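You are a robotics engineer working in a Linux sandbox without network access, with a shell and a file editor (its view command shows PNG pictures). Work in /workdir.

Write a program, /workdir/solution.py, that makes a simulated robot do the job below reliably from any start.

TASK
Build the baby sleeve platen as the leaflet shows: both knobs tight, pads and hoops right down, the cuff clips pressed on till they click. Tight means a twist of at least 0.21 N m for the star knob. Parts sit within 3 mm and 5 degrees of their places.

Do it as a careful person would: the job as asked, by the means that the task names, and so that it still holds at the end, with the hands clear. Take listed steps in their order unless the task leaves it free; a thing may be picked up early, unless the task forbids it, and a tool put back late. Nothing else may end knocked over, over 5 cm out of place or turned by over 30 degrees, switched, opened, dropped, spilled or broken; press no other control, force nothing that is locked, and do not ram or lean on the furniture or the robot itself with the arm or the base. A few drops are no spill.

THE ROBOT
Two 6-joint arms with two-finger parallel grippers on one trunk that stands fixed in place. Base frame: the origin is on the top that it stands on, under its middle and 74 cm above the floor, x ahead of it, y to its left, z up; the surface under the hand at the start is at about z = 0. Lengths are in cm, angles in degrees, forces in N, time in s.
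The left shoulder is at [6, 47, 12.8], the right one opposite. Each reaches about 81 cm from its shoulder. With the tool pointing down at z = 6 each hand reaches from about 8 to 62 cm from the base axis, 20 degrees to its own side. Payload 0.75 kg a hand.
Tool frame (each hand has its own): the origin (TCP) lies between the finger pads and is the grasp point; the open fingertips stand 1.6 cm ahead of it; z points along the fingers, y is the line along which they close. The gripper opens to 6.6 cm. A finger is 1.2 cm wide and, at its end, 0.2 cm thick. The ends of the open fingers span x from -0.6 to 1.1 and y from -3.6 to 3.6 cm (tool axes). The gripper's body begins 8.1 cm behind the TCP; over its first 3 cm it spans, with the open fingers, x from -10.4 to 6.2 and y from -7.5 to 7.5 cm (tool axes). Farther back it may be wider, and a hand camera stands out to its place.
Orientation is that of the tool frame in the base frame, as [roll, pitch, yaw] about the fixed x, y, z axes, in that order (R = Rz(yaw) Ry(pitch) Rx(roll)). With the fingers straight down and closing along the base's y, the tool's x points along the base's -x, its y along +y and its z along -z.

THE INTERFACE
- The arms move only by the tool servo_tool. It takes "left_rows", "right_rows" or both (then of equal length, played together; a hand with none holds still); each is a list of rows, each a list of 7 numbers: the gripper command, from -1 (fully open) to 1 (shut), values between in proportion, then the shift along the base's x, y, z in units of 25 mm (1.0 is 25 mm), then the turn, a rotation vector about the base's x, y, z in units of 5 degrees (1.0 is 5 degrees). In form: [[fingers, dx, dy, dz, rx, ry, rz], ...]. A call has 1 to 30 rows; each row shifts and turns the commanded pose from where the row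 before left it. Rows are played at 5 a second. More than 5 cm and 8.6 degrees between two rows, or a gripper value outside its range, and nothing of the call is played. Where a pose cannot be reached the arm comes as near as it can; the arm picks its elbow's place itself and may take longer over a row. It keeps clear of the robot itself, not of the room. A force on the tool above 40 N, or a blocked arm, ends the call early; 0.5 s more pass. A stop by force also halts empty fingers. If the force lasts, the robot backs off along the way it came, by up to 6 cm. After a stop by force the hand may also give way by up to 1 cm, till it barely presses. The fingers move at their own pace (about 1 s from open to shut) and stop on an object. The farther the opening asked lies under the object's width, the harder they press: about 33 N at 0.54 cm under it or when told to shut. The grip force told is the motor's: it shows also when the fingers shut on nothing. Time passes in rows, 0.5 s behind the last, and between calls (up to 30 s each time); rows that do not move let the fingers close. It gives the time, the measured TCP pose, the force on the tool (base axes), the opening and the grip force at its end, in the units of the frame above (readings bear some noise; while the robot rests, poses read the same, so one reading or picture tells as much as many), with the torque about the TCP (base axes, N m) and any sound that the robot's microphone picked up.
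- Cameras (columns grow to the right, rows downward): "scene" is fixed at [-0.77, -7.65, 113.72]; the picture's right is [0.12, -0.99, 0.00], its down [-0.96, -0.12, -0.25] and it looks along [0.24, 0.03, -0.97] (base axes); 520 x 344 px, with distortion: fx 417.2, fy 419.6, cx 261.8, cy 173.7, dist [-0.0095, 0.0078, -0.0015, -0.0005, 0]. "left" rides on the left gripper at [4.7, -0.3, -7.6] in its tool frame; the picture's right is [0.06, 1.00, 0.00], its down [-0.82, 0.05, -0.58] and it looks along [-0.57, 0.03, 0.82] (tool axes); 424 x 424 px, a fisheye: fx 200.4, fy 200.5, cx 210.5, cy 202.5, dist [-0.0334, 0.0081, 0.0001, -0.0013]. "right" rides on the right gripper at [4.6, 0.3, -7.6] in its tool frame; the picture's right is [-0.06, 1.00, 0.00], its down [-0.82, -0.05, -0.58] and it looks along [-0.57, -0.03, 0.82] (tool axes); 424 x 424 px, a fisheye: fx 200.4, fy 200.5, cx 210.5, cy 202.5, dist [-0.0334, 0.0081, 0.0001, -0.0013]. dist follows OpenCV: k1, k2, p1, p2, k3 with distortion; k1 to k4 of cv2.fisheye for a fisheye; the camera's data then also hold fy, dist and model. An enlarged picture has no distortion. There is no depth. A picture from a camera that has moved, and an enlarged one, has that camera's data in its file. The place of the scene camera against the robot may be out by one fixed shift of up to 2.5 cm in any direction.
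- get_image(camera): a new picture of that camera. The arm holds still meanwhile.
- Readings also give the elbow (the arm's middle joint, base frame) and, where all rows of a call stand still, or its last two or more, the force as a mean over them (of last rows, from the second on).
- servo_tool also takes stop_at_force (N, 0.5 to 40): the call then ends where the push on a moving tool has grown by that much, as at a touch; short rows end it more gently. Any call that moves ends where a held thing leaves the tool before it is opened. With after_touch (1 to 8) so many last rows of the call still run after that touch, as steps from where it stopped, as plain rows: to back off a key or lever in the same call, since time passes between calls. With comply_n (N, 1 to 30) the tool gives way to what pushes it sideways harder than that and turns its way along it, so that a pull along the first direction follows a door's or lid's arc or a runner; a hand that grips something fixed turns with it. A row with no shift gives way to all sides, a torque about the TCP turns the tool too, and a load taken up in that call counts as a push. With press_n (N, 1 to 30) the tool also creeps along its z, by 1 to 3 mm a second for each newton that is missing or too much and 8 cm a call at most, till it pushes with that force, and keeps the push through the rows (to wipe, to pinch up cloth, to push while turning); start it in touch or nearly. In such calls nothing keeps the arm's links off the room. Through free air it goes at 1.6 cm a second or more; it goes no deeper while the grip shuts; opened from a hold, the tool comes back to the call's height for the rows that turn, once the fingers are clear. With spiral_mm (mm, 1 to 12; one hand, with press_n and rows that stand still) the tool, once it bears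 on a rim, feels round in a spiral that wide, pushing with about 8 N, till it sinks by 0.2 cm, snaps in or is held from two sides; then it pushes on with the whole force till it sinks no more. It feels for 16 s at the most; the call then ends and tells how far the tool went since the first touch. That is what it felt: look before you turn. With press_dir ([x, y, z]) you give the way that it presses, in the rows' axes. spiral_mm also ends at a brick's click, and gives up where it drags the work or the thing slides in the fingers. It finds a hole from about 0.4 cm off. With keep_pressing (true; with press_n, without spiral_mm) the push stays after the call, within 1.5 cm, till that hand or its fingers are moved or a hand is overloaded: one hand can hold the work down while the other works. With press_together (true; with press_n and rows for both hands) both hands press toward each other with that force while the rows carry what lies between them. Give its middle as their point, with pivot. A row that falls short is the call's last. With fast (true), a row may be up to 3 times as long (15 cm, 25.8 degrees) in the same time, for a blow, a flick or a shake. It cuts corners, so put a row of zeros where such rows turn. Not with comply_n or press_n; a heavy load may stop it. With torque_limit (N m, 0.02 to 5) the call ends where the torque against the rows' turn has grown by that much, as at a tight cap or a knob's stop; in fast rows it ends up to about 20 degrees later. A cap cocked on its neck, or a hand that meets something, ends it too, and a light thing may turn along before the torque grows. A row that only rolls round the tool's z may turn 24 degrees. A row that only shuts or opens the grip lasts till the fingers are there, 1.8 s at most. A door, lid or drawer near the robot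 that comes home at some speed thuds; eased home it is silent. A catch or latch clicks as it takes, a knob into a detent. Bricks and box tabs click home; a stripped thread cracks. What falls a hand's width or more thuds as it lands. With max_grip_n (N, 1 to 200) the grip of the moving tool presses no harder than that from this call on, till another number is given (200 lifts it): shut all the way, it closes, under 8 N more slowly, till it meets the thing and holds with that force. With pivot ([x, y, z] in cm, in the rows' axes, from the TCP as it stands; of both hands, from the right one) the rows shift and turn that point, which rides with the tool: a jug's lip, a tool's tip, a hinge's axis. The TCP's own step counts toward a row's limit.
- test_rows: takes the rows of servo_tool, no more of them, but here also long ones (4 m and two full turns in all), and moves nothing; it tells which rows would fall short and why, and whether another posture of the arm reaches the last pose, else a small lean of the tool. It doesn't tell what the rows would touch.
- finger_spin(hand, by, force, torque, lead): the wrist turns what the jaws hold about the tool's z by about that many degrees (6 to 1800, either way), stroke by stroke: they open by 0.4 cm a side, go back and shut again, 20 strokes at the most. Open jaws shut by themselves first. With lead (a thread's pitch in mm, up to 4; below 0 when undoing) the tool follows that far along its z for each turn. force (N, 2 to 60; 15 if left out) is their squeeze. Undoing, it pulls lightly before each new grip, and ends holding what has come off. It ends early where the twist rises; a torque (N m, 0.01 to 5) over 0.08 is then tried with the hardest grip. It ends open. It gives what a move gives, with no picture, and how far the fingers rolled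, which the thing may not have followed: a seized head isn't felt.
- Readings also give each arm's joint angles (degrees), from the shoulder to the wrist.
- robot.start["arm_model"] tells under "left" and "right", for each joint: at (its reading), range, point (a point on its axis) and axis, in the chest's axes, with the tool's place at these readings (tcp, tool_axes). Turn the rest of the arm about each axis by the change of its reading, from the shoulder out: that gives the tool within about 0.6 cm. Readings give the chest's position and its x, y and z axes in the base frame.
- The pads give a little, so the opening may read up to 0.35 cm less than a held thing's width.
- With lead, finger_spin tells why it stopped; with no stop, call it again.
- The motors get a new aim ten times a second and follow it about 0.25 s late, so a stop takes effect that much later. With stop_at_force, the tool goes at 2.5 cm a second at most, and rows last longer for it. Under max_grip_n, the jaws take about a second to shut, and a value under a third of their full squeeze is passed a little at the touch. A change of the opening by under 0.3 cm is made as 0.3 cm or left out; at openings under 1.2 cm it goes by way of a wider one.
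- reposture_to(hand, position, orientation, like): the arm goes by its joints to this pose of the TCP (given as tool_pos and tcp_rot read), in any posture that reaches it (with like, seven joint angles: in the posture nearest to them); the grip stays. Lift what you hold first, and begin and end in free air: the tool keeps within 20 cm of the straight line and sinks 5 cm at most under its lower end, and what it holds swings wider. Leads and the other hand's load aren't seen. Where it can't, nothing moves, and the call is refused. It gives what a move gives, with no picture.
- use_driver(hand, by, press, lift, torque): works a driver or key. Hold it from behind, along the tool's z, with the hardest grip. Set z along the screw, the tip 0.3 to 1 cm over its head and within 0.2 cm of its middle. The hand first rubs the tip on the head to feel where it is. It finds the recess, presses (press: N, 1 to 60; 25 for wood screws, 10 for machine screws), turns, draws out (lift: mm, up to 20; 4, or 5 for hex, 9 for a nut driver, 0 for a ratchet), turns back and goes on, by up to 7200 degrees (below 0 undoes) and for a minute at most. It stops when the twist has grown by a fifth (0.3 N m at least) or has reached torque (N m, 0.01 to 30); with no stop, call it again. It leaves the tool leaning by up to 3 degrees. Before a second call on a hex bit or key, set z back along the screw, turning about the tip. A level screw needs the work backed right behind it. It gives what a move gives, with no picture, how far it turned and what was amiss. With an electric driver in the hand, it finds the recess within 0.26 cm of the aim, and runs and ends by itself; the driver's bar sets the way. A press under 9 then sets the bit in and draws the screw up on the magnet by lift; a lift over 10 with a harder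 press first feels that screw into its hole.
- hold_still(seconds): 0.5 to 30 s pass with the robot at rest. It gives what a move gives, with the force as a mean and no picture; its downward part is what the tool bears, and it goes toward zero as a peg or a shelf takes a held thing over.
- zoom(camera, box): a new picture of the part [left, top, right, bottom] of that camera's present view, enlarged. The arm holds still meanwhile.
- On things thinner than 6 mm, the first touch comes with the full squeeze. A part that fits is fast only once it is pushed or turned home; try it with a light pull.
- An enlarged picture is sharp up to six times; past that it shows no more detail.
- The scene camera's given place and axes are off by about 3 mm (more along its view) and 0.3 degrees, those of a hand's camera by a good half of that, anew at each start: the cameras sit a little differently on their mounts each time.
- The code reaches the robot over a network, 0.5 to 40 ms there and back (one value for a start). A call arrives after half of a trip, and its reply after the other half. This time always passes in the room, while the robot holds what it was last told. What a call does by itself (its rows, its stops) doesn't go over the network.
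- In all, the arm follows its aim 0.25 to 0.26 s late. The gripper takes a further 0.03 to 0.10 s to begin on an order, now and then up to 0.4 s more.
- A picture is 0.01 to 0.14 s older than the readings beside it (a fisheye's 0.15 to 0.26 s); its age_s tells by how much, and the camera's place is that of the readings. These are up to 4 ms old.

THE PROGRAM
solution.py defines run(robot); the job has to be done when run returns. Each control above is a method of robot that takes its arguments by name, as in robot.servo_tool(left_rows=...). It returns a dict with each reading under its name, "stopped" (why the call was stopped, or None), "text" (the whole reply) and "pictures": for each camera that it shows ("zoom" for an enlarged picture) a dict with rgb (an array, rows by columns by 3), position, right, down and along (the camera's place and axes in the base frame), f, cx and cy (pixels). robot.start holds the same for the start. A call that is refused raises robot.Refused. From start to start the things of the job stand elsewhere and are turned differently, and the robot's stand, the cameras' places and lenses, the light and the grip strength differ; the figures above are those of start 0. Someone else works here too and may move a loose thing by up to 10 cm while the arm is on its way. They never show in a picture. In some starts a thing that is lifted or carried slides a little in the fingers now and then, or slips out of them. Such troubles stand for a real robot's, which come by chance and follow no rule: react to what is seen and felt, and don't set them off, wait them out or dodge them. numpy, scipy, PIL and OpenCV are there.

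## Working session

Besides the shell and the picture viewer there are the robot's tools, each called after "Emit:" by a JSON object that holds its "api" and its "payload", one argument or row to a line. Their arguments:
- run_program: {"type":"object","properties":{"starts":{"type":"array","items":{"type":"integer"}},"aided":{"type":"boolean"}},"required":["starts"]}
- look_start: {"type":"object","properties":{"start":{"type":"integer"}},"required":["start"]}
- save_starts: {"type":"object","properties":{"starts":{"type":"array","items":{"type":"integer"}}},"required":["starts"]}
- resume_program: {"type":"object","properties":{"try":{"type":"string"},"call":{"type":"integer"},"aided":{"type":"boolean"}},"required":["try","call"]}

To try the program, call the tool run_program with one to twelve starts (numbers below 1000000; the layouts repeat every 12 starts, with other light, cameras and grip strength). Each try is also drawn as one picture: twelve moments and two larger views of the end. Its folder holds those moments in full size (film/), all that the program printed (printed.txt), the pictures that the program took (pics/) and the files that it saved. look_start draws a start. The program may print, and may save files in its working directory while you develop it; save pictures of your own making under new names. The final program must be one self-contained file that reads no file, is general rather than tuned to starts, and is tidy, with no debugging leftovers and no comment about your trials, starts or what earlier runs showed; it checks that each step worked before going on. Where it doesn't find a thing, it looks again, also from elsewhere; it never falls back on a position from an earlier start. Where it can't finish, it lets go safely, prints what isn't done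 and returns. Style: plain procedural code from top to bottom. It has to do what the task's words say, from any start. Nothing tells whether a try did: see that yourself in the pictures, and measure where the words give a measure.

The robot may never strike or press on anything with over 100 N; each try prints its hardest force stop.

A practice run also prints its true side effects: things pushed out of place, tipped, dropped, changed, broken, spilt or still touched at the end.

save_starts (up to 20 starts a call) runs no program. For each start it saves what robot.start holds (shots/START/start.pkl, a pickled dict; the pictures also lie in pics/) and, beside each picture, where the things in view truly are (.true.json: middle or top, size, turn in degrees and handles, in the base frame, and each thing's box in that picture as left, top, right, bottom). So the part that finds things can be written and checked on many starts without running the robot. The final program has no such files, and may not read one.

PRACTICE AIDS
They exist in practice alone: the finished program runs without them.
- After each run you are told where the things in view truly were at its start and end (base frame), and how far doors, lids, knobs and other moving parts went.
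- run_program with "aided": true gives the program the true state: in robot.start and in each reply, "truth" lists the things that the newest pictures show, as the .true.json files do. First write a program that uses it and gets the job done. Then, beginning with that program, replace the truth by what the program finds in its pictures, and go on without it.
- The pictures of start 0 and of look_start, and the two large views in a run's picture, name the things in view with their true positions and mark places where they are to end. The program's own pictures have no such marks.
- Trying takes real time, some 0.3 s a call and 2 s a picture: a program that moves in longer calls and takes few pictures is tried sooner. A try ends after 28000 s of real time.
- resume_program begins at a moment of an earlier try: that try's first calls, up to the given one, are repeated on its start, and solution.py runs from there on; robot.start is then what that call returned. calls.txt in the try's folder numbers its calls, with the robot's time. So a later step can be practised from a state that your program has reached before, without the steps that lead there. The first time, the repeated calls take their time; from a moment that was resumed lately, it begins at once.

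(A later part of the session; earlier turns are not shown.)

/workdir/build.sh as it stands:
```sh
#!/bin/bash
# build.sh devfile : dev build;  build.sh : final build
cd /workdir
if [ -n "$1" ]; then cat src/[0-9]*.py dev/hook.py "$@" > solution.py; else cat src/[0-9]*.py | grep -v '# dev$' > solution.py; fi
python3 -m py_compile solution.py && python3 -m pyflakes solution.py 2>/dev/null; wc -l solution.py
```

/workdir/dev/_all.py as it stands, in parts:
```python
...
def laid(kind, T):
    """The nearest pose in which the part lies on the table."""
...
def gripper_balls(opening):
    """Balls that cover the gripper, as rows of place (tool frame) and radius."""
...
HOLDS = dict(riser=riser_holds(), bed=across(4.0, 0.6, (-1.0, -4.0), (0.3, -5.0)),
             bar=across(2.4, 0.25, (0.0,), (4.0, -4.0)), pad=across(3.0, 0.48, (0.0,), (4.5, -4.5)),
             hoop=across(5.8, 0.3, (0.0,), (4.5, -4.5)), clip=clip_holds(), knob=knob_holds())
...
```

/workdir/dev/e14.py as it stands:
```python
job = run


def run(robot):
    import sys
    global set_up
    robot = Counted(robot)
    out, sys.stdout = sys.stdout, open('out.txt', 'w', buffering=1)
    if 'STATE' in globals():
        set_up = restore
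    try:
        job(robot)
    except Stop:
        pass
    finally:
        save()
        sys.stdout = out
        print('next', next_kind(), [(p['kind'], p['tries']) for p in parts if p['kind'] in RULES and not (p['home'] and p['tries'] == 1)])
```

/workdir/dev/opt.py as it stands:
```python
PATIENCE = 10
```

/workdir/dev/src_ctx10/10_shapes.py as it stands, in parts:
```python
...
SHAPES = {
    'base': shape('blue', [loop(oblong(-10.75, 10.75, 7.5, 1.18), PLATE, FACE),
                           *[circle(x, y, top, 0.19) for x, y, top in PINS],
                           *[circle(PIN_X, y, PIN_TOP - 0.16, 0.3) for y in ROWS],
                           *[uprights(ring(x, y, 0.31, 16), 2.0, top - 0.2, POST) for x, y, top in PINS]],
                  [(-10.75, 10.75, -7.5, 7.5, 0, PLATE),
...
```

```bash
cd /workdir && python3 - <<'E'
import numpy as np, solution as S
def low(P,gape):
    b=S.gripper_balls(gape);return (P[2,:3]@b[b[:,3]==0,:3].T).min()+P[2,3]
for rest in S.SHAPES['knob']['rests'][1:4]:
    T=S.laid('knob',rest)
    print(T.round(2))
    for k,w in enumerate(S.HOLDS['knob']):
        P=T@w['pose']
        if P[2,2]<-0.55 and low(P,w['gape'])>-0.3: print(k,'low',low(P,w['gape']).round(2),'tilt y',np.degrees(np.arcsin(P[2,1])).round(),'down',np.degrees(np.arccos(-P[2,2])).round(),'standing',np.degrees(np.arccos(-w['pose'][2,2])).round(), 'cam',P[2,0].round(2), w['gape'])
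E
grep -n "knob" src/10_shapes.py src/50_look.py
```

```text
[[ 0.15  0.   -0.99  1.4 ]
 [ 0.    1.    0.    0.  ]
 [ 0.99  0.    0.15  1.25]
 [ 0.    0.    0.    1.  ]]
3 low 1.31 tilt y 0.0 down 42.0 standing 40.0 cam 0.66 4.8
25 low 0.71 tilt y 0.0 down 50.0 standing 32.0 cam 0.76 4.8
26 low 0.71 tilt y 0.0 down 50.0 standing 32.0 cam -0.76 4.8
27 low 0.7 tilt y 0.0 down 34.0 standing 48.0 cam 0.55 4.8
28 low 0.7 tilt y 0.0 down 34.0 standing 48.0 cam -0.55 4.8
29 low 0.87 tilt y 0.0 down 1.0 standing 82.0 cam -0.01 4.8
30 low 0.87 tilt y 0.0 down 1.0 standing 82.0 cam 0.01 4.8
31 low 1.04 tilt y 0.0 down 46.0 standing 128.0 cam -0.73 4.8
32 low 1.05 tilt y 0.0 down 46.0 standing 128.0 cam 0.73 4.8
33 low 1.01 tilt y 0.0 down 55.0 standing 136.0 cam -0.81 4.8
34 low 1.01 tilt y 0.0 down 55.0 standing 136.0 cam 0.81 4.8
35 low -0.27 tilt y 24.0 down 53.0 standing 32.0 cam 0.69 4.8
36 low -0.27 tilt y -24.0 down 53.0 standing 32.0 cam -0.69 4.8
37 low -0.27 tilt y 24.0 down 40.0 standing 48.0 cam 0.49 4.8
38 low -0.27 tilt y -24.0 down 40.0 standing 48.0 cam -0.49 4.8
39 low -0.12 tilt y 24.0 down 24.0 standing 82.0 cam -0.02 4.8
40 low -0.12 tilt y -24.0 down 24.0 standing 82.0 cam 0.02 4.8
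129 low -0.27 tilt y -24.0 down 53.0 standing 32.0 cam 0.69 4.8
130 low -0.27 tilt y 24.0 down 53.0 standing 32.0 cam -0.69 4.8
131 low -0.27 tilt y -24.0 down 40.0 standing 48.0 cam 0.49 4.8
132 low -0.27 tilt y 24.0 down 40.0 standing 48.0 cam -0.49 4.8
133 low -0.12 tilt y -24.0 down 24.0 standing 82.0 cam -0.02 4.8
134 low -0.12 tilt y 24.0 down 24.0 standing 82.0 cam 0.02 4.8
[[ 0.14 -0.06 -0.99  1.4 ]
 [ 0.41  0.91  0.    0.  ]
 [ 0.9  -0.4   0.15  1.25]
 [ 0.    0.    0.    1.  ]]
3 low 0.28 tilt y 24.0 down 46.0 standing 40.0 cam 0.6 4.8
14 low 0.32 tilt y 12.0 down 43.0 standing 40.0 cam -0.65 4.8
25 low -0.27 tilt y 24.0 down 53.0 standing 32.0 cam 0.69 4.8
26 low -0.27 tilt y -24.0 down 53.0 standing 32.0 cam -0.69 4.8
27 low -0.27 tilt y 24.0 down 40.0 standing 48.0 cam 0.49 4.8
28 low -0.27 tilt y -24.0 down 40.0 standing 48.0 cam -0.49 4.8
29 low -0.12 tilt y 24.0 down 24.0 standing 82.0 cam -0.02 4.8
30 low -0.12 tilt y -24.0 down 24.0 standing 82.0 cam 0.02 4.8
31 low 0.04 tilt y 24.0 down 52.0 standing 128.0 cam -0.67 4.8
32 low 0.04 tilt y -24.0 down 52.0 standing 128.0 cam 0.67 4.8
123 low -0.27 tilt y -24.0 down 53.0 standing 32.0 cam 0.69 4.8
124 low -0.27 tilt y 24.0 down 53.0 standing 32.0 cam -0.69 4.8
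125 low -0.27 tilt y -24.0 down 40.0 standing 48.0 cam 0.49 4.8
126 low -0.27 tilt y 24.0 down 40.0 standing 48.0 cam -0.49 4.8
127 low -0.12 tilt y -24.0 down 24.0 standing 82.0 cam -0.02 4.8
128 low -0.12 tilt y 24.0 down 24.0 standing 82.0 cam 0.02 4.8
129 low 0.71 tilt y 0.0 down 50.0 standing 32.0 cam 0.76 4.8
130 low 0.71 tilt y 0.0 down 50.0 standing 32.0 cam -0.76 4.8
131 low 0.7 tilt y 0.0 down 34.0 standing 48.0 cam 0.55 4.8
132 low 0.7 tilt y 0.0 down 34.0 standing 48.0 cam -0.55 4.8
133 low 0.87 tilt y 0.0 down 1.0 standing 82.0 cam -0.01 4.8
134 low 0.87 tilt y 0.0 down 1.0 standing 82.0 cam 0.01 4.8
[[ 0.1  -0.11 -0.99  1.4 ]
 [ 0.74  0.67  0.    0.  ]
 [ 0.66 -0.73  0.15  1.25]
 [ 0.    0.    0.    1.  ]]
14 low 0.32 tilt y -12.0 down 43.0 standing 40.0 cam -0.65 4.8
23 low 0.28 tilt y -24.0 down 46.0 standing 40.0 cam 0.6 4.8
113 low -0.27 tilt y -24.0 down 53.0 standing 32.0 cam 0.69 4.8
114 low -0.27 tilt y 24.0 down 53.0 standing 32.0 cam -0.69 4.8
115 low -0.27 tilt y -24.0 down 40.0 standing 48.0 cam 0.49 4.8
116 low -0.27 tilt y 24.0 down 40.0 standing 48.0 cam -0.49 4.8
117 low -0.12 tilt y -24.0 down 24.0 standing 82.0 cam -0.02 4.8
118 low -0.12 tilt y 24.0 down 24.0 standing 82.0 cam 0.02 4.8
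119 low 0.04 tilt y -24.0 down 52.0 standing 128.0 cam -0.67 4.8
120 low 0.04 tilt y 24.0 down 52.0 standing 128.0 cam 0.67 4.8
123 low 0.71 tilt y -0.0 down 50.0 standing 32.0 cam 0.76 4.8
124 low 0.71 tilt y -0.0 down 50.0 standing 32.0 cam -0.76 4.8
125 low 0.7 tilt y -0.0 down 34.0 standing 48.0 cam 0.55 4.8
126 low 0.7 tilt y -0.0 down 34.0 standing 48.0 cam -0.55 4.8
127 low 0.87 tilt y -0.0 down 1.0 standing 82.0 cam -0.01 4.8
128 low 0.87 tilt y -0.0 down 1.0 standing 82.0 cam 0.01 4.8
129 low -0.27 tilt y 24.0 down 53.0 standing 32.0 cam 0.69 4.8
130 low -0.27 tilt y -24.0 down 53.0 standing 32.0 cam -0.69 4.8
131 low -0.27 tilt y 24.0 down 40.0 standing 48.0 cam 0.49 4.8
132 low -0.27 tilt y -24.0 down 40.0 standing 48.0 cam -0.49 4.8
133 low -0.12 tilt y 24.0 down 24.0 standing 82.0 cam -0.02 4.8
134 low -0.12 tilt y -24.0 down 24.0 standing 82.0 cam 0.02 4.8
src/10_shapes.py:134:STEM = np.array([placed(block(-0.72, 0.72, -0.3, 0.3, 0, 1.0), pose(yaw=yaw)) for yaw in (0, 45, 90, 135)])     # a knob's, of brass
src/10_shapes.py:158:    'knob': shape('red', [loop(star(1.225), 2.3, DETAIL), loop(star(1.395), 2.08, OUTLINE, bevel=0.8),
src/50_look.py:9:COVERED = dict(clip=0.82, knob=0.62)     # the least coverage of parts whose other rests have edges that might fit
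src/50_look.py:148:    starts = [pose(yaw=yaw) for yaw in range(-24, 37, 12)] if kind == 'knob' else [pose(slide) for slide in slides]
src/50_look.py:165:    if kind in ('clip', 'knob'): print('  cover', round(coverage(pics, kind, T, blockers), 2))  # dev
```

```bash
cd /workdir && echo "PATIENCE = 20" > dev/opt.py && ./build.sh dev/opt.py dev/e14.py && cat ev.sh
```

```text
2533 solution.py
#!/bin/bash
# ev.sh run : events of runs
for d in runs/$1*/; do echo "== $d"; grep -n -e PLAN -e Trying -e Traceback -e Error -e 'Not done' -e REMARK ${A:+-e "$A"} $d/out.txt | grep -v -e 'heard: snap' -e 'torque against' | sed -e 's/  */ /g' -e 's/\[ /[/g' -e 's/(the readings.*//' -e 's/PLAN //' -e 's/ True .* t / t/' -e 's/ False / >/' -e 's/ None / /' -e 's/hand out of reach, approached as far as the arm can//' -e 's/left/L/; s/right/R/' | cut -c1-${W:-130} | awk '/REMARK/{if(++n>2)next} !/REMARK/{n=0} {printf "%s; ", $0} /Trying|REMARK/{printf "\n"}'; echo; done
```

Emit:
{"api": "run_program", "payload": {
  "starts": [48,51,49,50,52,53],
  "aided": true
}}

```text
start 48: the program ran to its end; ended at 2628 s after 2006 calls; force stops 0; side effects: none; picture: runs/048_start48/film.png
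truly, at the start (base frame, cm): platen base middle [20.5, -1.9, 3.2], turned 94.0 degrees; bed riser middle [28.1, 26.2, 1.5], turned -87.0 degrees; sleeve bed middle [18.5, 25.5, 0.8], turned -81.0 degrees; bed pad middle [44.2, 3.2, 0.5], turned -171.0 degrees; small hoop middle [44.4, 30.7, 0.7], turned 171.0 degrees; bed riser middle [1.6, -26.8, 1.5], turned -70.0 degrees; sleeve bed middle [23.1, -33.6, 0.8], turned -85.0 degrees; bed pad middle [34.9, -15.5, 0.5], turned -100.0 degrees; small hoop middle [38.7, -35.5, 0.7], turned 175.0 degrees; bridge bar middle [42.7, -18.2, 0.5], turned -180.0 degrees; cuff clip middle [34.6, 42.1, 0.8], turned -172.0 degrees; star knob middle [46.5, 46.5, 1.2], turned -146.0 degrees; cuff clip middle [38.8, -48.4, 0.8], turned -112.0 degrees; star knob middle [44.9, -48.5, 1.2], turned -3.0 degrees; folded teal shirt middle [36.2, 89.7, 6.5], turned -90.0 degrees
truly, at the end (base frame, cm): platen base middle [28.7, -1.3, 3.2], turned 89.0 degrees; sleeve bed middle [33.1, -4.7, 4.8], turned 89.0 degrees; bed pad middle [24.0, -8.9, 5.7], turned 89.0 degrees; small hoop middle [44.7, 30.6, 0.7], turned 171.0 degrees; bed riser middle [24.2, -1.0, 2.5], turned 89.0 degrees; sleeve bed middle [24.1, -4.5, 4.8], turned 89.0 degrees; bed pad middle [33.0, -9.2, 5.7], turned -91.0 degrees; small hoop middle [37.6, -17.6, 2.8], turned 20.0 degrees; bridge bar middle [28.9, 7.0, 4.9], turned -91.0 degrees; cuff clip middle [34.6, 42.1, 0.8], turned -172.0 degrees; star knob middle [24.5, 7.0, 6.5], turned -73.0 degrees; cuff clip middle [38.8, -48.4, 0.8], turned -112.0 degrees; star knob middle [33.4, 6.8, 6.5], turned -1.0 degrees
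next hoop [('hoop', 0), ('hoop', 0), ('bar', 2), ('knob', 2), ('clip', 0), ('clip', 0)]

start 51: the program ran to its end; ended at 2463 s after 1565 calls; force stops 0; side effects: none; picture: runs/048_start51/film.png
truly, at the start (base frame, cm): platen base middle [23.4, 2.1, 3.2], turned -7.0 degrees; bed riser middle [31.5, 22.1, 1.5], turned -91.0 degrees; sleeve bed middle [17.5, 29.7, 0.8], turned -103.0 degrees; bed pad middle [41.4, 2.3, 0.5], turned -67.0 degrees; small hoop middle [40.2, 28.1, 0.7], turned -99.0 degrees; bed riser middle [27.5, -27.9, 1.5], turned -82.0 degrees; sleeve bed middle [7.8, -22.2, 0.8], turned 109.0 degrees; bed pad middle [51.6, -11.4, 0.5], turned 92.0 degrees; small hoop middle [43.3, -26.3, 0.7], turned -12.0 degrees; bridge bar middle [49.1, 5.1, 0.5], turned 173.0 degrees; cuff clip middle [29.0, 40.4, 0.8], turned 53.0 degrees; star knob middle [33.4, 47.1, 1.2], turned -167.0 degrees; cuff clip middle [21.7, -46.4, 0.8], turned 156.0 degrees; star knob middle [41.4, -37.4, 1.2], turned 0.0 degrees; orange block middle [31.5, 89.5, 9.1], turned -86.0 degrees; folded teal shirt middle [36.2, 89.7, 6.5], turned -90.0 degrees
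truly, at the end (base frame, cm): platen base middle [23.3, 2.1, 3.2], turned -7.0 degrees; bed riser middle [24.0, 6.6, 2.5], turned -7.0 degrees; sleeve bed middle [20.5, 7.0, 4.8], turned -7.0 degrees; bed pad middle [16.1, 7.5, 5.7], turned 173.0 degrees; small hoop middle [16.1, 7.5, 5.1], turned 173.0 degrees; bed riser middle [22.9, -2.4, 2.5], turned -7.0 degrees; sleeve bed middle [19.4, -1.9, 4.8], turned -7.0 degrees; bed pad middle [15.0, -1.4, 5.7], turned 173.0 degrees; small hoop middle [15.0, -1.4, 5.1], turned 173.0 degrees; bridge bar middle [31.5, 1.0, 4.9], turned 173.0 degrees; cuff clip middle [28.3, 6.1, 5.8], turned 173.0 degrees; star knob middle [32.0, 5.6, 6.5], turned 118.0 degrees; cuff clip middle [27.2, -2.9, 5.8], turned 173.0 degrees; star knob middle [30.9, -3.4, 6.5], turned -116.0 degrees
next None []

start 49: the program ran to its end; ended at 2511 s after 1691 calls; force stops 0; side effects: none; picture: runs/048_start49/film.png
truly, at the start (base frame, cm): platen base middle [20.4, 7.0, 3.2], turned 40.0 degrees; bed riser middle [30.4, 33.6, 1.5], turned -103.0 degrees; sleeve bed middle [11.1, 29.4, 0.8], turned 175.0 degrees; bed pad middle [39.2, 15.0, 0.5], turned -90.0 degrees; small hoop middle [43.1, 33.4, 0.7], turned -129.0 degrees; bed riser middle [28.2, -17.7, 1.5], turned -66.0 degrees; sleeve bed middle [11.4, -26.4, 0.8], turned 122.0 degrees; bed pad middle [37.0, -3.4, 0.5], turned -91.0 degrees; small hoop middle [41.3, -23.0, 0.7], turned 93.0 degrees; bridge bar middle [45.5, 0.8, 0.5], turned 163.0 degrees; cuff clip middle [21.4, 50.2, 0.8], turned 50.0 degrees; star knob middle [42.4, 47.5, 1.2], turned -125.0 degrees; cuff clip middle [28.1, -34.9, 0.8], turned 79.0 degrees; star knob middle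 [49.5, -36.8, 1.2], turned -111.0 degrees; leaflet middle [63.1, 10.3, 13.3], turned -90.0 degrees
truly, at the end (base frame, cm): platen base middle [21.9, 9.4, 3.2], turned 35.0 degrees; bed riser middle [19.6, 13.3, 2.5], turned 35.0 degrees; sleeve bed middle [16.6, 11.2, 4.8], turned 35.0 degrees; bed pad middle [13.0, 8.6, 5.7], turned -145.0 degrees; small hoop middle [13.0, 8.6, 5.1], turned 35.0 degrees; bed riser middle [24.7, 6.0, 2.5], turned 35.0 degrees; sleeve bed middle [21.8, 3.9, 4.8], turned 35.0 degrees; bed pad middle [18.2, 1.4, 5.7], turned -145.0 degrees; small hoop middle [18.1, 1.5, 5.1], turned -145.0 degrees; bridge bar middle [28.7, 14.2, 4.9], turned 35.0 degrees; cuff clip middle [23.1, 15.7, 5.8], turned 35.0 degrees; star knob middle [26.2, 17.8, 6.5], turned -54.0 degrees; cuff clip middle [28.3, 8.4, 5.8], turned 34.0 degrees; star knob middle [31.3, 10.4, 6.5], turned -128.0 degrees
next None []

start 50: the program ran to its end; ended at 2308 s after 1634 calls; force stops 0; side effects: none; picture: runs/048_start50/film.png
truly, at the start (base frame, cm): platen base middle [23.8, -4.0, 3.2], turned -88.0 degrees; bed riser middle [28.8, 20.1, 1.5], turned -87.0 degrees; sleeve bed middle [15.2, 24.6, 0.8], turned 57.0 degrees; bed pad middle [37.2, 1.1, 0.5], turned -92.0 degrees; small hoop middle [46.9, 16.3, 0.7], turned -86.0 degrees; bed riser middle [4.2, -25.4, 1.5], turned -106.0 degrees; sleeve bed middle [22.7, -34.1, 0.8], turned -102.0 degrees; bed pad middle [42.9, -21.4, 0.5], turned -125.0 degrees; small hoop middle [52.2, -38.2, 0.7], turned -166.0 degrees; bridge bar middle [43.8, -2.4, 0.5], turned 4.0 degrees; cuff clip middle [33.2, 39.0, 1.4], turned -116.0 degrees; star knob middle [43.5, 35.5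, 1.2], turned 16.0 degrees; cuff clip middle [34.4, -42.0, 0.8], turned 95.0 degrees; star knob middle [40.8, -55.0, 1.2], turned 36.0 degrees; leaflet middle [66.6, -2.6, 13.3], turned -90.0 degrees
truly, at the end (base frame, cm): platen base middle [23.8, -4.0, 3.2], turned -88.0 degrees; bed riser middle [28.3, -4.1, 2.5], turned -88.0 degrees; sleeve bed middle [28.2, -0.5, 4.8], turned -88.0 degrees; bed pad middle [18.9, 3.4, 5.7], turned -87.0 degrees; small hoop middle [18.9, 3.5, 5.1], turned -87.0 degrees; bed riser middle [19.4, -4.4, 2.5], turned -88.0 degrees; sleeve bed middle [19.1, -0.9, 4.8], turned -87.0 degrees; bed pad middle [28.0, 3.9, 5.7], turned -87.0 degrees; small hoop middle [28.0, 3.9, 5.1], turned 92.0 degrees; bridge bar middle [24.1, -12.3, 4.9], turned 92.0 degrees; cuff clip middle [28.5, -8.4, 5.8], turned 92.0 degrees; star knob middle [28.6, -12.1, 6.5], turned -103.0 degrees; cuff clip middle [19.4, -8.8, 5.8], turned -87.0 degrees; star knob middle [19.6, -12.5, 6.5], turned -104.0 degrees
next None [('clip', 2)]

start 52: the program did not end by itself; ended at 37622 s after 37581 calls; force stops 0; side effects: none; picture: runs/048_start52/film.png
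truly, at the start (base frame, cm): platen base middle [23.4, 5.0, 3.2], turned -86.0 degrees; bed riser middle [46.5, 32.6, 1.5], turned -106.0 degrees; sleeve bed middle [3.3, 22.7, 0.8], turned 114.0 degrees; bed pad middle [48.6, 12.5, 0.5], turned -97.0 degrees; small hoop middle [29.4, 34.6, 0.7], turned -102.0 degrees; bed riser middle [29.2, -22.9, 1.5], turned -85.0 degrees; sleeve bed middle [9.3, -28.1, 0.8], turned -52.0 degrees; bed pad middle [45.6, -15.2, 0.5], turned 86.0 degrees; small hoop middle [36.1, -20.9, 0.7], turned -91.0 degrees; bridge bar middle [38.5, 16.5, 0.5], turned -178.0 degrees; cuff clip middle [25.2, 48.1, 0.8], turned 64.0 degrees; star knob middle [41.7, 46.6, 1.2], turned 174.0 degrees; cuff clip middle [25.2, -41.6, 0.8], turned 157.0 degrees; star knob middle [60.3, -28.0, 1.2], turned -18.0 degrees; leaflet middle [65.1, 3.5, 13.3], turned -92.0 degrees
truly, at the end (base frame, cm): platen base middle [23.5, 5.0, 3.2], turned -86.0 degrees; bed riser middle [46.5, 32.6, 1.5], turned -106.0 degrees; sleeve bed middle [6.3, 27.2, 0.8], turned 144.0 degrees; bed pad middle [48.6, 12.5, 0.5], turned -97.0 degrees; small hoop middle [29.4, 34.6, 0.7], turned -102.0 degrees; bed riser middle [29.2, -22.9, 1.5], turned -85.0 degrees; sleeve bed middle [9.3, -28.1, 0.8], turned -52.0 degrees; bed pad middle [45.6, -15.2, 0.5], turned 86.0 degrees; small hoop middle [36.1, -20.9, 0.7], turned -91.0 degrees; bridge bar middle [38.5, 16.5, 0.5], turned -178.0 degrees; cuff clip middle [25.2, 48.1, 0.8], turned 64.0 degrees; star knob middle [41.7, 46.6, 1.2], turned 174.0 degrees; cuff clip middle [25.2, -41.6, 0.8], turned 157.0 degrees; star knob middle [60.3, -28.0, 1.2], turned -18.0 degrees

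start 53: the program ran to its end; ended at 2413 s after 1619 calls; force stops 1, the hardest at 43 N; side effects: none; picture: runs/048_start53/film.png
truly, at the start (base frame, cm): platen base middle [25.5, 1.7, 3.2], turned -90.0 degrees; bed riser middle [30.7, 29.5, 1.5], turned -100.0 degrees; sleeve bed middle [12.8, 26.9, 0.8], turned 57.0 degrees; bed pad middle [36.5, 8.6, 0.5], turned -89.0 degrees; small hoop middle [49.6, 29.8, 0.7], turned 84.0 degrees; bed riser middle [29.6, -20.3, 1.5], turned -96.0 degrees; sleeve bed middle [20.0, -24.3, 0.8], turned -92.0 degrees; bed pad middle [45.2, -7.7, 0.5], turned 55.0 degrees; small hoop middle [45.2, -26.1, 0.7], turned 179.0 degrees; bridge bar middle [45.6, 8.9, 0.5], turned -29.0 degrees; cuff clip middle [23.2, 50.2, 0.8], turned -135.0 degrees; star knob middle [33.2, 43.9, 1.2], turned -3.0 degrees; cuff clip middle [30.7, -34.4, 0.8], turned 153.0 degrees; star knob middle [39.1, -39.4, 1.2], turned 10.0 degrees; leaflet middle [65.8, -4.2, 13.3], turned -92.0 degrees
truly, at the end (base frame, cm): platen base middle [27.9, 4.4, 3.2], turned -74.0 degrees; bed riser middle [23.6, 2.9, 2.5], turned -74.0 degrees; sleeve bed middle [22.5, 6.3, 4.8], turned -73.0 degrees; bed pad middle [29.8, 13.0, 5.7], turned 107.0 degrees; small hoop middle [29.8, 13.0, 5.1], turned -73.0 degrees; bed riser middle [32.2, 5.3, 2.5], turned -73.0 degrees; sleeve bed middle [31.1, 8.8, 4.8], turned -73.0 degrees; bed pad middle [21.3, 10.5, 5.7], turned 107.0 degrees; small hoop middle [21.3, 10.5, 5.1], turned -74.0 degrees; bridge bar middle [30.0, -3.5, 4.9], turned 106.0 degrees; cuff clip middle [33.4, 1.3, 5.8], turned -73.0 degrees; star knob middle [25.8, -4.8, 6.6], turned 71.0 degrees; cuff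 clip middle [24.8, -1.3, 5.8], turned -73.0 degrees; star knob middle [34.4, -2.4, 6.6], turned -76.0 degrees
next None [('knob', 2), ('knob', 2)]
```

```bash
cd /workdir; head -c 3000 runs/048_start52/out.txt | tail -c 1500; echo ....; wc -l runs/048_start52/out.txt; grep -n -e PLAN -e Trying runs/048_start52/out.txt | head -12 | cut -c1-150; tail -n 12 runs/048_start52/out.txt | cut -c1-200; tail -n 5 runs/048_start52/calls.txt | cut -c1-200; du -sh runs/048_start52; df -h /workdir | tail -1
```

```text
 [48.  15.2  0.1] 1 83 0.9 381 0.87 1.0
  find pad [45.2 -9.3  0.4] 0 86 0.47 123 0.53 1.0
  find pad [47.5 12.2  0.4] 0 83 0.64 271 0.67 1.0
  find knob [40.9 49.2  1.1] 0 13 0.79 153 0.88 1.0
  find knob [ 59.7 -25.1   1. ] 0 35 0.81 224 0.88 1.0
  find knob [ 3.1 -4.4  1.4] 81 47 0.44 11 0.0 0.31
  find knob [50.5 58.2  1.4] 81 95 0.36 5 0.0 0.19
  find clip [ 24.8 -38.9   0.7] 90 32 0.87 160 0.87 1.0
  find clip [24.4 50.8  0.8] 90 -57 0.6 144 0.84 1.0
  find clip [ 25.  -40.5   0.8] 90 -4 0.31 60 0.47 1.0
  find clip [ 26.1 -37.    1.4] 0 159 0.33 54 0.37 1.0
    [rec 0 t=6 cpu=31]
  fingers left [0.07 0.1  0.22] 0.99 155
  travel left [-58.   9.  84.   0.  87.  62.] ways 1 room 12.2 2.5
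  find base [24.3  3.9  3.1] 3 -83 0.83 308 0.94 0.95
  find base [23.6  8.1  3.5] 6 97 0.31 121 0.64 0.96
  find base [25.  -1.2  3.5] 4 -82 0.38 126 0.65 0.86
  orient platen [-1.78  3.9  -0.03  1.74  1.9  -2.91] 0.83 307 sd [0.02 0.02 0.04 0.2  0.22 0.13] []
    [rec 1 t=44 cpu=31]
    surprise 6.0
  orient loose [-0.06 -0.03 -0.15 -0.28  0.    0.05] 0.89 506 sd [0.02 0.02 0.03 0.22 0.1  0.05] []
    [rec 2 t=44 cpu=32]
    surprise 0.9
  travel left [-71.  12.  91.   1.  74. -44.] ways 1 room 7.6 2.5
  find base [22.6  7.5  3.4] 1 -86 0.81 270 0.96 0.83
  find base [22.2 12.7  3.4] 1 -86 0.32 115 0.65 0.93
  find base [23.   2.   3.4] 0 -86 0.46 129 0.71 0.67
  orient platen [ 0.06  0.26 -0.24  0.19  0.72  0.33] 0.82 273 sd [0.01 0.01 0.02 0.16 0.2  0.08] []
    [rec 3 t=50 cpu=32]
 ....
37163 runs/048_start52/out.txt
113:PLAN bed left rake None [10.  29.2  0. ] 15.9 t 91.2
162:PLAN bed left rake None [ 7.  29.8  0. ] 3.4 t 138.7
203:PLAN bed left rake None [ 5.2 30.   0. ] 3.9 t 169.8
242:PLAN bed left rake None [ 6.1 29.6  0. ] 4.0 t 212.2
280:PLAN bed left rake None [ 5. 30.  0.] 3.8 t 252.5
320:PLAN bed left rake None [ 6.2 29.8  0. ] 3.7 t 295.8
358:PLAN bed left rake None [ 5.1 30.1  0. ] 3.8 t 337.9
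398:PLAN bed left rake None [ 6.3 29.6  0. ] 4.1 t 379.0
436:PLAN bed left rake None [ 5.2 30.2  0. ] 3.9 t 420.6
475:PLAN bed left rake None [ 6.3 29.6  0. ] 4.0 t 462.3
513:PLAN bed left rake None [ 4.4 30.6  0. ] 4.0 t 503.0
554:PLAN bed left rake None [ 5.4 30.2  0. ] 4.1 t 547.5
    [rec 9524 t=37606 cpu=5647]
    surprise 0.7
  measure bed [ 0.   -0.    0.    0.04 -0.01 -0.  ] 0.98 182 [0.98]
    [rec 9525 t=37606 cpu=5647]
  closed in [ 0.05 -0.03 -0.05 -0.16 -0.33  0.05]
  raked [ 0.04  0.04 -0.01  0.16 -0.19  0.01] [-0.5, -0.3, -2.5] 3.98
  raked [-0.16  0.27 -0.03  0.36  0.25 -0.09] [-2.5, 4.4, 4.3] 3.98
  raked [ 0.24 -0.13  0.01 -0.32 -0.17  0.37] [-1.7, 3.3, 0.7] 3.98
  raked [ 0.21 -0.17  0.02 -0.25 -0.45  0.22] [0.3, -0.6, -2.3] 3.98
  MARK 951 riser call 37566
  travel left [ 15. -20. 100.   0. 100.   0.] ways 1 room 7.6 2.5
  travel right [  0. -20. 100.   0. 100.   0.] ways 1 room 4.3 2.5
37577 37621.8 s zoom
37578 37621.8 s zoom
37579 37621.8 s zoom
37580 37621.8 s zoom
37581 37621.8 s zoom
4.6G	runs/048_start52
/dev/vda        252G   18G   64G  22% /
```

```bash
cd /workdir && W=110 ./ev.sh 048_start48; W=110 ./ev.sh 048_start53
```

```text
== runs/048_start48/
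113:pad R 0 >[30. -48. 0.] 13.6 t 86.4; 160:base L rake [27. 0.4 0. ] 10.3 t 140.6; 208:pad L 8 >[24. 48. 0.] 16.4 t 203.6; 254:riser R rake [5.5 -22.8 0. ] 9.0 t 245.0; 302:riser L 7 t286.0; 326:Trying again: the riser is not where it was; 
332:riser L 0 t305.9; 443:riser R 9 t448.6; 522:Trying again: out of reach; 
539:riser R 7 t587.9; 650:bed R 0 t687.4; 775:bed L 9 t811.9; 874:bar R 32 >[45. 12. 0.] 19.9 t 945.5; 925:bar L 7 t986.7; 1026:bar L ('fasten', 10) [0. 0. 0.] 1.8 t 1126.2; 1087:knob L 0 t1168.8; 1195: REMARK L [-66. 20. 92. -0. 66. -100.] [-0.4 0.9 0.4 0.8 0.3 -19.8] stopped in row 5 (left hand): the tor; 
1224:knob L ('fasten', 0) [0. 0. 0.] 1.7 t 1502.7; 1254: REMARK L [-66. 20. 92. 0. 66. 62.] [-0.1 1. 0.2 -0.2 0.4 -5.1] stopped in row 3 (left hand): the torque ; 
1284:knob R 109 >[27. 24. 0.] 23.0 t 1547.5; 1336:knob L 0 t1596.4; 1447: REMARK L [-56. 28. 78. -0. 71. -85.] [-0.4 0.8 0.7 0.9 0.1 -35. ] stopped in row 8 (left hand): the torq; 
1478:pad R 0 t1946.2; 1569:pad L 2 t2040.6; 1659:hoop R 7 t2135.7; 1693: REMARK R [42. 20. 84. 2. 79. 46.] [-23.3 -18.3 28.4 -0.6 -13.4 -198.9] stopped in row 25 (right hand): t; 
1694:Trying again: stopped in row 25 (R hand): the held thing L the tool; the commanded pose is now the measur; 
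1733:hoop R 0 t2193.4; 1763:Trying again: the fingers missed the hoop; 
1767:hoop R 2 t2221.1; 1797:Trying again: the fingers missed the hoop; 
1801:hoop R 8 t2239.8; 1831:Trying again: the fingers missed the hoop; 
1835:hoop R 9 t2264.7; 1865:Trying again: the fingers missed the hoop; 
1869:hoop R 1 t2283.9; 1899:Trying again: the fingers missed the hoop; 
1903:hoop R 0 t2309.3; 1933:Trying again: the fingers missed the hoop; 
1937:hoop R 7 t2327.6; 1967:Trying again: the fingers missed the hoop; 
1971:hoop R 2 t2351.7; 2001:Trying again: the fingers missed the hoop; 
2005:hoop R 8 t2374.6; 2035:Trying again: the fingers missed the hoop; 
2039:hoop R 9 t2397.5; 2061:Trying again: the hoop is not where it was; 
2100:hoop R 1 t2433.4; 2114:Trying again: the hoop is not where it was; 
2153:hoop R 4 t2474.1; 2184:Trying again: the fingers missed the hoop; 
2188:hoop R 10 t2502.7; 2218:Trying again: the fingers missed the hoop; 
2222:hoop R 0 t2523.7; 2252:Trying again: the fingers missed the hoop; 
2256:hoop L 9 t2547.1; 2286:Trying again: the hand can't get to the hoop; 
2290:hoop L 3 t2574.5; 2320:Trying again: the fingers missed the hoop; 
2324:hoop L 9 t2597.4; 2326: REMARK L [-62. 57. 17. -7. 93. -121.] [2.4 -19.5 45. -10.5 -39. 159.7] left : row 22 (row 22: the arm is; 
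2355:Trying again: the fingers missed the hoop; 
2359:Not done: 2 of the hoops, not built in or not seen to be home; 2360:Not done: 2 of the clips, not built in or not seen to be home; 
== runs/048_start53/
113:pad L 0 >[24. 33. 0.] 15.6 t 87.1; 163:riser R 7 t130.6; 275:riser L 0 t252.9; 387:bed L 7 t356.4; 487:bed R 9 t440.7; 619:bar L 1 t640.6; 722:knob R 0 t793.3; 827: REMARK R [60. 28. 79. 1. 72. 155.] [-0.5 -0.8 3.3 -2.3 0.2 -274.3] stopped in row 26 (right hand): the he; 
833:Trying again: can't make out the knob on its stud; 
837:knob R ('fasten', 0) [0. 0. 0.] 2.0 t 1122.9; 847:Trying again: the platen is not where it was; 
856:knob R ('fasten', 1) [0. 0. 0.] 2.2 t 1139.8; 889: REMARK R [59. 36. 65. -2. 79. -81.] [-0.7 0.9 0.6 0.5 0.3 -28.1] stopped in row 7 (right hand): the torqu; 
921:knob L 59 >[27. -21. 0.] 22.3 t 1227.2; 975:knob R 20 t1273.2; 1082: REMARK R [67. 25. 84. 0. 71. 131.] [-0.9 -0.8 3.4 -2.3 -0.8 -250.1] stopped in row 21 (right hand): the ; 
1085: REMARK R [68. 25. 84. 1. 77. -3.] [-0.6 -0. 0.4 -1.7 -6. 169. ] stopped in row 13 (right hand): the forc; 
1089:Trying again: can't make out the knob on its stud; 
1093:knob R ('fasten', 2) [0. 0. 0.] 1.9 t 1590.8; 1124: REMARK R [66. 26. 83. -2. 72. 116.] [-0.3 0.9 0.5 0.3 0.3 -5.7] stopped in row 3 (right hand): the torqu; 
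1155:pad L 7 t1660.4; 1251:pad R 8 t1740.8; 1345:hoop L 7 t1831.1; 1436:hoop R 9 t1941.2; 1528:clip R 23 >[27. -48. 0.] 14.4 t 2059.6; 1574:clip R 0 t2115.1; 1665:clip L 31 >[25.8 36. 0.8] 24.9 t 2236.0; 1713:clip L 23 >[27. 36. 0.] 14.4 t 2282.4; 1761:clip L 0 t2318.6; 
```

```bash
cd /workdir && ls runs/048_start52 | head; ls runs/048_start52 | wc -l; sed -n 150,204p runs/048_start52/out.txt | grep -v -e '\[rec' -e surprise -e steered -e travel | cut -c1-130; cat dev/mark.py; grep -n "def checkpoint" -A28 dev/hook.py; grep -n "def restore" -A22 dev/hook.py
```

```text
calls.txt
film
film.png
out.txt
pics
printed.txt
solution.py
7
  raked [ 0.29 -0.6   0.52 -1.06 -0.51  0.5 ] [0.1, -4.0, 12.8] 6.61
  raked [-0.1  -0.28  0.48 -0.52 -0.25  0.02] [0.6, -4.2, 4.8] 6.59
  raked [-0.61 -0.5   0.48 -0.73 -0.18 -1.18] [-3.6, -5.6, 12.0] 6.59
  raked [-0.3  -0.4   0.46 -0.85  0.04 -0.5 ] [-5.8, -1.7, 18.1] 6.61
  MARK 1 riser call 81
  find bed [ 8.3 29.   0.3] 1 149 0.95 1295 0.96 1.0
  find bed [13.9 25.7  0.1] 1 -31 0.66 833 0.71 0.97
  find bed [ 3.  32.1  0.2] 1 149 0.55 756 0.57 1.0
  site 5.5
PLAN bed left rake None [ 7.  29.8  0. ] 3.4 t 138.7
  orient platen [-0.02 -0.26 -0.22  0.36 -0.08  0.58] 0.85 119 sd [0.07 0.05 0.15 0.46 0.72 0.34] []
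  orient loose [0.11 0.07 0.08 0.36 0.24 0.05] 0.99 523 sd [0.02 0.01 0.03 0.08 0.09 0.05] []
  measure bed [ 0.01  0.    0.03 -0.02  0.28 -0.07] 0.99 401 [0.99, 0.9, 0.86, 0.86, 0.72]
  orient platen [-0.02  0.07  0.02  0.1   0.26  0.33] 0.98 94 sd [0.2  0.1  0.29 0.78 1.22 0.92] []
  orient loose [ 0.14 -0.08  0.07  0.34 -0.03  0.11] 0.89 350 sd [0.02 0.01 0.02 0.09 0.06 0.06] []
  measure bed [ 0.03 -0.    0.02  0.24  0.11 -0.1 ] 0.96 187 [0.96]
  orient platen [ 0.05  0.   -0.02 -0.03  0.23  0.05] 0.98 89 sd [0.55 0.24 0.34 0.81 1.24 1.19] []
  orient loose [ 0.12 -0.09  0.04  0.27 -0.13 -0.01] 0.9 266 sd [0.02 0.01 0.01 0.1  0.05 0.07] []
  measure bed [ 0.02 -0.01  0.02  0.15  0.14 -0.01] 0.92 153 [0.92]
  closed in [ 0.03 -0.03 -0.06  0.12 -0.    0.21]
  raked [-0.08  0.11 -0.07  0.12 -0.    0.11] [1.2, -3.0, -2.5] 3.98
  raked [-0.15  0.39 -0.06  0.45  0.15 -0.38] [2.0, -3.0, -2.7] 3.98
  raked [-0.34  0.41 -0.06  0.57  0.28 -0.58] [1.1, -1.5, -4.3] 3.98
  raked [-0.34  0.43 -0.09  0.67  0.23 -0.57] [-1.1, 3.4, 2.6] 3.98
  MARK 2 riser call 115
  find bed [ 6.7 30.3  0.3] 1 149 0.93 1263 0.92 1.0
  find bed [12.  27.   0.1] 1 -31 0.6 807 0.73 0.99
  find bed [ 1.  33.4  0.7] 0 151 0.44 575 0.48 1.0
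  site 5.5
PLAN bed left rake None [ 5.2 30.   0. ] 3.9 t 169.8
# mark.py RUN N -> dev/state.py
import sys,glob,pickle,base64,zlib
D=pickle.load(open(glob.glob(f'/workdir/runs/{sys.argv[1]}*/log.pkl')[0],'rb'))
if len(sys.argv)<3: print([(k,m[0],m[1]) for k,m in enumerate(D['marks'])])
else:
    m=D['marks'][int(sys.argv[2])];open('/workdir/dev/state.py','w').write('\nSTATE = %r\n'%base64.b64encode(zlib.compress(m[2])).decode());print(m[:2])
55:def checkpoint(name, **extra):
56-    A = {h: dict(a, lens={k: (v.shape if k == 'rgb' else v) for k, v in a['lens'].items()}) for h, a in arms.items()}
57-    MARKS.append((name, CALLS[0], pickle.dumps(dict(arms=A, belief=belief, parts=parts, gains=gains, scene=scene, extra=extra, calls=CALLS[0],
58-                                                    now={k: v for k, v in now.items() if k != 'pictures'}))))
59-    print('  MARK', len(MARKS) - 1, name, 'call', CALLS[0])
60-    if len(MARKS) > STOP_AFTER or name == STOP_AT:
61-        raise Stop()
62-
63-
64-def restore(robot):
65-    D = pickle.loads(zlib.decompress(base64.b64decode(STATE)))
66-    now.update(D['now']); now.update(robot.start)
67-    for a in D['arms'].values():
68-        a['lens']['rgb'] = np.zeros(a['lens']['rgb'], np.uint8)
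69-    arms.update(D['arms']); belief.update(D['belief']); parts[:] = D['parts']; gains.update(D['gains']); scene.update(D['scene'])
70-    CALLS[0] = D['calls']
71-    if len(belief['doubt']) == 26: belief['doubt'] = np.pad(belief['doubt'], (0, 3)); unsettle(.5)
72-    for p in parts: p.setdefault('home', True); p.setdefault('sway', 0.0); p.setdefault('tries', 0); p.setdefault('fast', False); p.setdefault('source', None)
73-    for a in arms.values(): a.setdefault('busy', False)
74-    return D['extra']
75-
76-
77-def show(*hands):
78-    print('   NOW', [l for l in now['text'].split('\n') if not l.startswith(('left_', 'right_', 'chest', 't:'))], *[(now[h + '_wrist_force'], now[h + '_ft_torque'], now[h + '_grip_width']) for h in hands])
79-
80-
81-def truths(robot, cam, kind=''):
82-    T = now.get('truth')
83-    for t in ((T['things'] if isinstance(T, dict) else T) if T else []):
64:def restore(robot):
65-    D = pickle.loads(zlib.decompress(base64.b64decode(STATE)))
66-    now.update(D['now']); now.update(robot.start)
67-    for a in D['arms'].values():
68-        a['lens']['rgb'] = np.zeros(a['lens']['rgb'], np.uint8)
69-    arms.update(D['arms']); belief.update(D['belief']); parts[:] = D['parts']; gains.update(D['gains']); scene.update(D['scene'])
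70-    CALLS[0] = D['calls']
71-    if len(belief['doubt']) == 26: belief['doubt'] = np.pad(belief['doubt'], (0, 3)); unsettle(.5)
72-    for p in parts: p.setdefault('home', True); p.setdefault('sway', 0.0); p.setdefault('tries', 0); p.setdefault('fast', False); p.setdefault('source', None)
73-    for a in arms.values(): a.setdefault('busy', False)
74-    return D['extra']
75-
76-
77-def show(*hands):
78-    print('   NOW', [l for l in now['text'].split('\n') if not l.startswith(('left_', 'right_', 'chest', 't:'))], *[(now[h + '_wrist_force'], now[h + '_ft_torque'], now[h + '_grip_width']) for h in hands])
79-
80-
81-def truths(robot, cam, kind=''):
82-    T = now.get('truth')
83-    for t in ((T['things'] if isinstance(T, dict) else T) if T else []):
84-        if kind in t['name'].split()[-1]:
85-            print('   TRUE', t['name'], t['centre'], t['yaw'], t['tilt'], t['foot_top_z'])
86-
```

```bash
cd /workdir && rm -rf runs/048_start52/pics && cat dev/sim.py && sed -n 1,56p dev/hook.py
```

```text
# offline planner test: sim.py [layouts...]
import sys,glob,pickle,json,time,os
src=''.join(open(f).read() for f in sorted(glob.glob('/workdir/src/[0-9]*.py')))
src='\n'.join(l for l in src.split('\n') if not l.endswith('# dev') or (os.environ.get('V') and 'record(' not in l))
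exec(compile(src,'/workdir/dev/_all.py','exec'));open('/workdir/dev/_all.py','w').write(src)
np.set_printoptions(suppress=True,precision=1,linewidth=200)
class R: pass
def layout(k):
    T={}
    for f in glob.glob(f'/workdir/shots/{k}/pics/*.true.json'):
        for t in json.load(open(f))['things']: T[(t['name'],tuple(t['centre']))]=t
    out=[]
    for t in T.values():
        kind=t['name'].split()[-1]
        if kind not in SHAPES: continue
        S=pose(yaw=t['yaw']+(90 if kind=='bar' else 0))@SHAPES[kind]['rests'][int(t['tilt']>45)]
        S[:2,3]+=np.array(t['centre'][:2])-apply(S,middle(kind))[:2]
        if kind=='leaflet': S=pose(*t['centre'][:2],0,t['yaw'])@pose(0,-9.65)
        out.append((kind,S))
    if not any(k=='leaflet' for k,_ in out): out.append(('leaflet',pose(55,0,0,-90)))
    return out
def simulate(things,seed=None,start=0):
    r=R();r.start=pickle.load(open(f'/workdir/shots/{start}/start.pkl','rb'));set_up(r);setbacks.clear()
    rng=np.random.default_rng(seed)
    if seed is not None:
        belief['errors']=rng.normal(size=(2,13))*DOUBT*np.r_[1,1,1,.7,.7,.7,1,1,1,.5,.5,.5,.5]
    for kind,S in things: next(p for p in parts if p['kind']==kind and p['pose'] is None)['pose']=S
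    for p in parts:
        while p['pose'] is None:
            S=pose(rng.uniform(20,50),rng.uniform(-50,50),0,rng.uniform(0,360))
            if distances(apply(S,SHAPES[p['kind']]['hull']),fixed_solids()).min()>3: p['pose']=S
    log=[];t0=time.process_time()
    for n in range(40):
        kind=next((k for k in ORDER if free_seats(k)),None)
        if kind is None: return True,log,time.process_time()-t0
        plan=plan_move(kind)
        if plan['cost']==np.inf: log.append('STUCK %s %s'%(kind,[p['pose'][:2,3] for p in loose(kind)]));break
        p=plan['part']
        if 'rake' in plan:
            log.append('RAKE %s %s %.1f@%d %s(%.0f)'%(p['kind'],plan['hand'][0],plan['length'],180.1-lean(plan['touch']),gap(p['pose'],plan['target'])[[0,1,5]],plan['cost']));p['pose']=plan['target']
        elif plan['final']:
            p.update(home=True,seat=plan['target'],pose=the('base')['pose']@plan['target']);log.append('%s%s%.0f'%(p['kind'],plan['hand'][0].upper(),plan['cost']))
        else:
            log.append('[%s %s %d,%d (%.0f)]'%(p['kind'],plan['hand'][0],*plan['target'][:2,3],plan['cost']));p['pose']=plan['target']
    return False,log,time.process_time()-t0
def random_layout(seed):
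    rng=np.random.default_rng(seed);pool={}
    for k in range(12):
        for kind,S in layout(k): pool.setdefault(kind,[]).append(S)
    r=R();r.start=pickle.load(open(f'/workdir/shots/0/start.pkl','rb'));set_up(r)
    while True:
        out=[];solids=trunk_solids()
        for kind,n in KIT.items():
            for j in range(n):
                for _ in range(300):
                    S=pool[kind][rng.integers(len(pool[kind]))]
                    if kind not in('base','leaflet') and rng.random()<.5: S=pose(0,-2*S[1,3])@S@(pose() if lean(S)>10 else pose(yaw=-2*heading(S)))
                    S=moved(S,np.r_[rng.normal(size=2)*(.5 if kind=='leaflet' else 2),0,0,0,(rng.normal()*(2 if kind=='leaflet' else 20))+(180*rng.integers(2) if kind!='leaflet' else 0)])
                    if n==2 and kind!='pad' and (S[1,3]>0)!=j: continue
                    H=apply(S,SHAPES[kind]['hull'])
                    if distances(H,solids).min()>1.5 and H[:,0].min()>-6 and np.abs(H[:,1]).max()<54: break
                else: break
                out.append((kind,S));solids=np.concatenate([solids,placed(SHAPES[kind]['solids'],S)])
        if len(out)==15: return out
if __name__=='__main__':
    for a in sys.argv[1:]:
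        k=int(a);ok,log,t=simulate(random_layout(k) if k>=1000 else layout(k),None if k<12 else k,k if k<1000 else 0)
        print(k,'OK' if ok else 'FAIL','%.0fs'%t,' '.join(log),flush=True)


# ---- dev hooks
import pickle, time
np.set_printoptions(suppress=True, precision=2, linewidth=200)
LOG = []
SAVE_PICS = True


def draw_fit(p, fits, blockers=(), sc=1.5, reach=.1):
    im = cv2.resize(p['rgb'][:, :, ::-1], None, fx=sc, fy=sc, interpolation=cv2.INTER_CUBIC)
    solids = np.concatenate([p['robot'], np.reshape(blockers, (-1, 6, 4))] + [placed(SHAPES[k]['solids'], T @ S, -.03) for shapes, T in fits for k, S in shapes])
    for shapes, T in fits:
        for k, S in shapes:
            i, pt, uv, n = seen_edges(p, SHAPES[k], T @ S, solids)
            i, f, n, s, ok = match_edges(p, SHAPES[k], T @ S, solids, reach)
            good = ok & (np.linalg.norm(f - uv, axis=1) < np.hypot(.8, .035 * s))
            for u, g in zip(uv, good):
                cv2.circle(im, (int(((u[0] + .5) * sc - .5) * 16), int(((u[1] + .5) * sc - .5) * 16)), 12, (0, 255, 255) if g else (255, 0, 255), -1, cv2.LINE_AA, 4)
    return im


def record(what, hand, pics, fits, blockers=(), **kw):
    n = len(LOG)
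    LOG.append(dict(what=what, hand=hand, fits=fits, blockers=blockers, t=now['t'], truth=now.get('truth'), **kw,
                    pics=[{k: v for k, v in p.items() if k != 'img'} for p in pics] if SAVE_PICS else None))
    print('    [rec %d t=%.0f cpu=%.0f]' % (n, now['t'], time.process_time()))


def save():
    pickle.dump(dict(marks=MARKS, log=LOG, gains=gains, arms=arms, belief=belief, parts=parts), open('log.pkl', 'wb'))


import copy, base64, zlib
CALLS = [0]
MARKS = []
STOP_AFTER, STOP_AT = 9999, None


class Stop(Exception):
    pass


class Counted:
    def __init__(self, robot):
        self.robot, self.start, self.Refused = robot, robot.start, robot.Refused

    def __getattr__(self, name):
        def call(**kw):
            CALLS[0] += 1
            return getattr(self.robot, name)(**kw)
        return call


def checkpoint(name, **extra):
    A = {h: dict(a, lens={k: (v.shape if k == 'rgb' else v) for k, v in a['lens'].items()}) for h, a in arms.items()}
```

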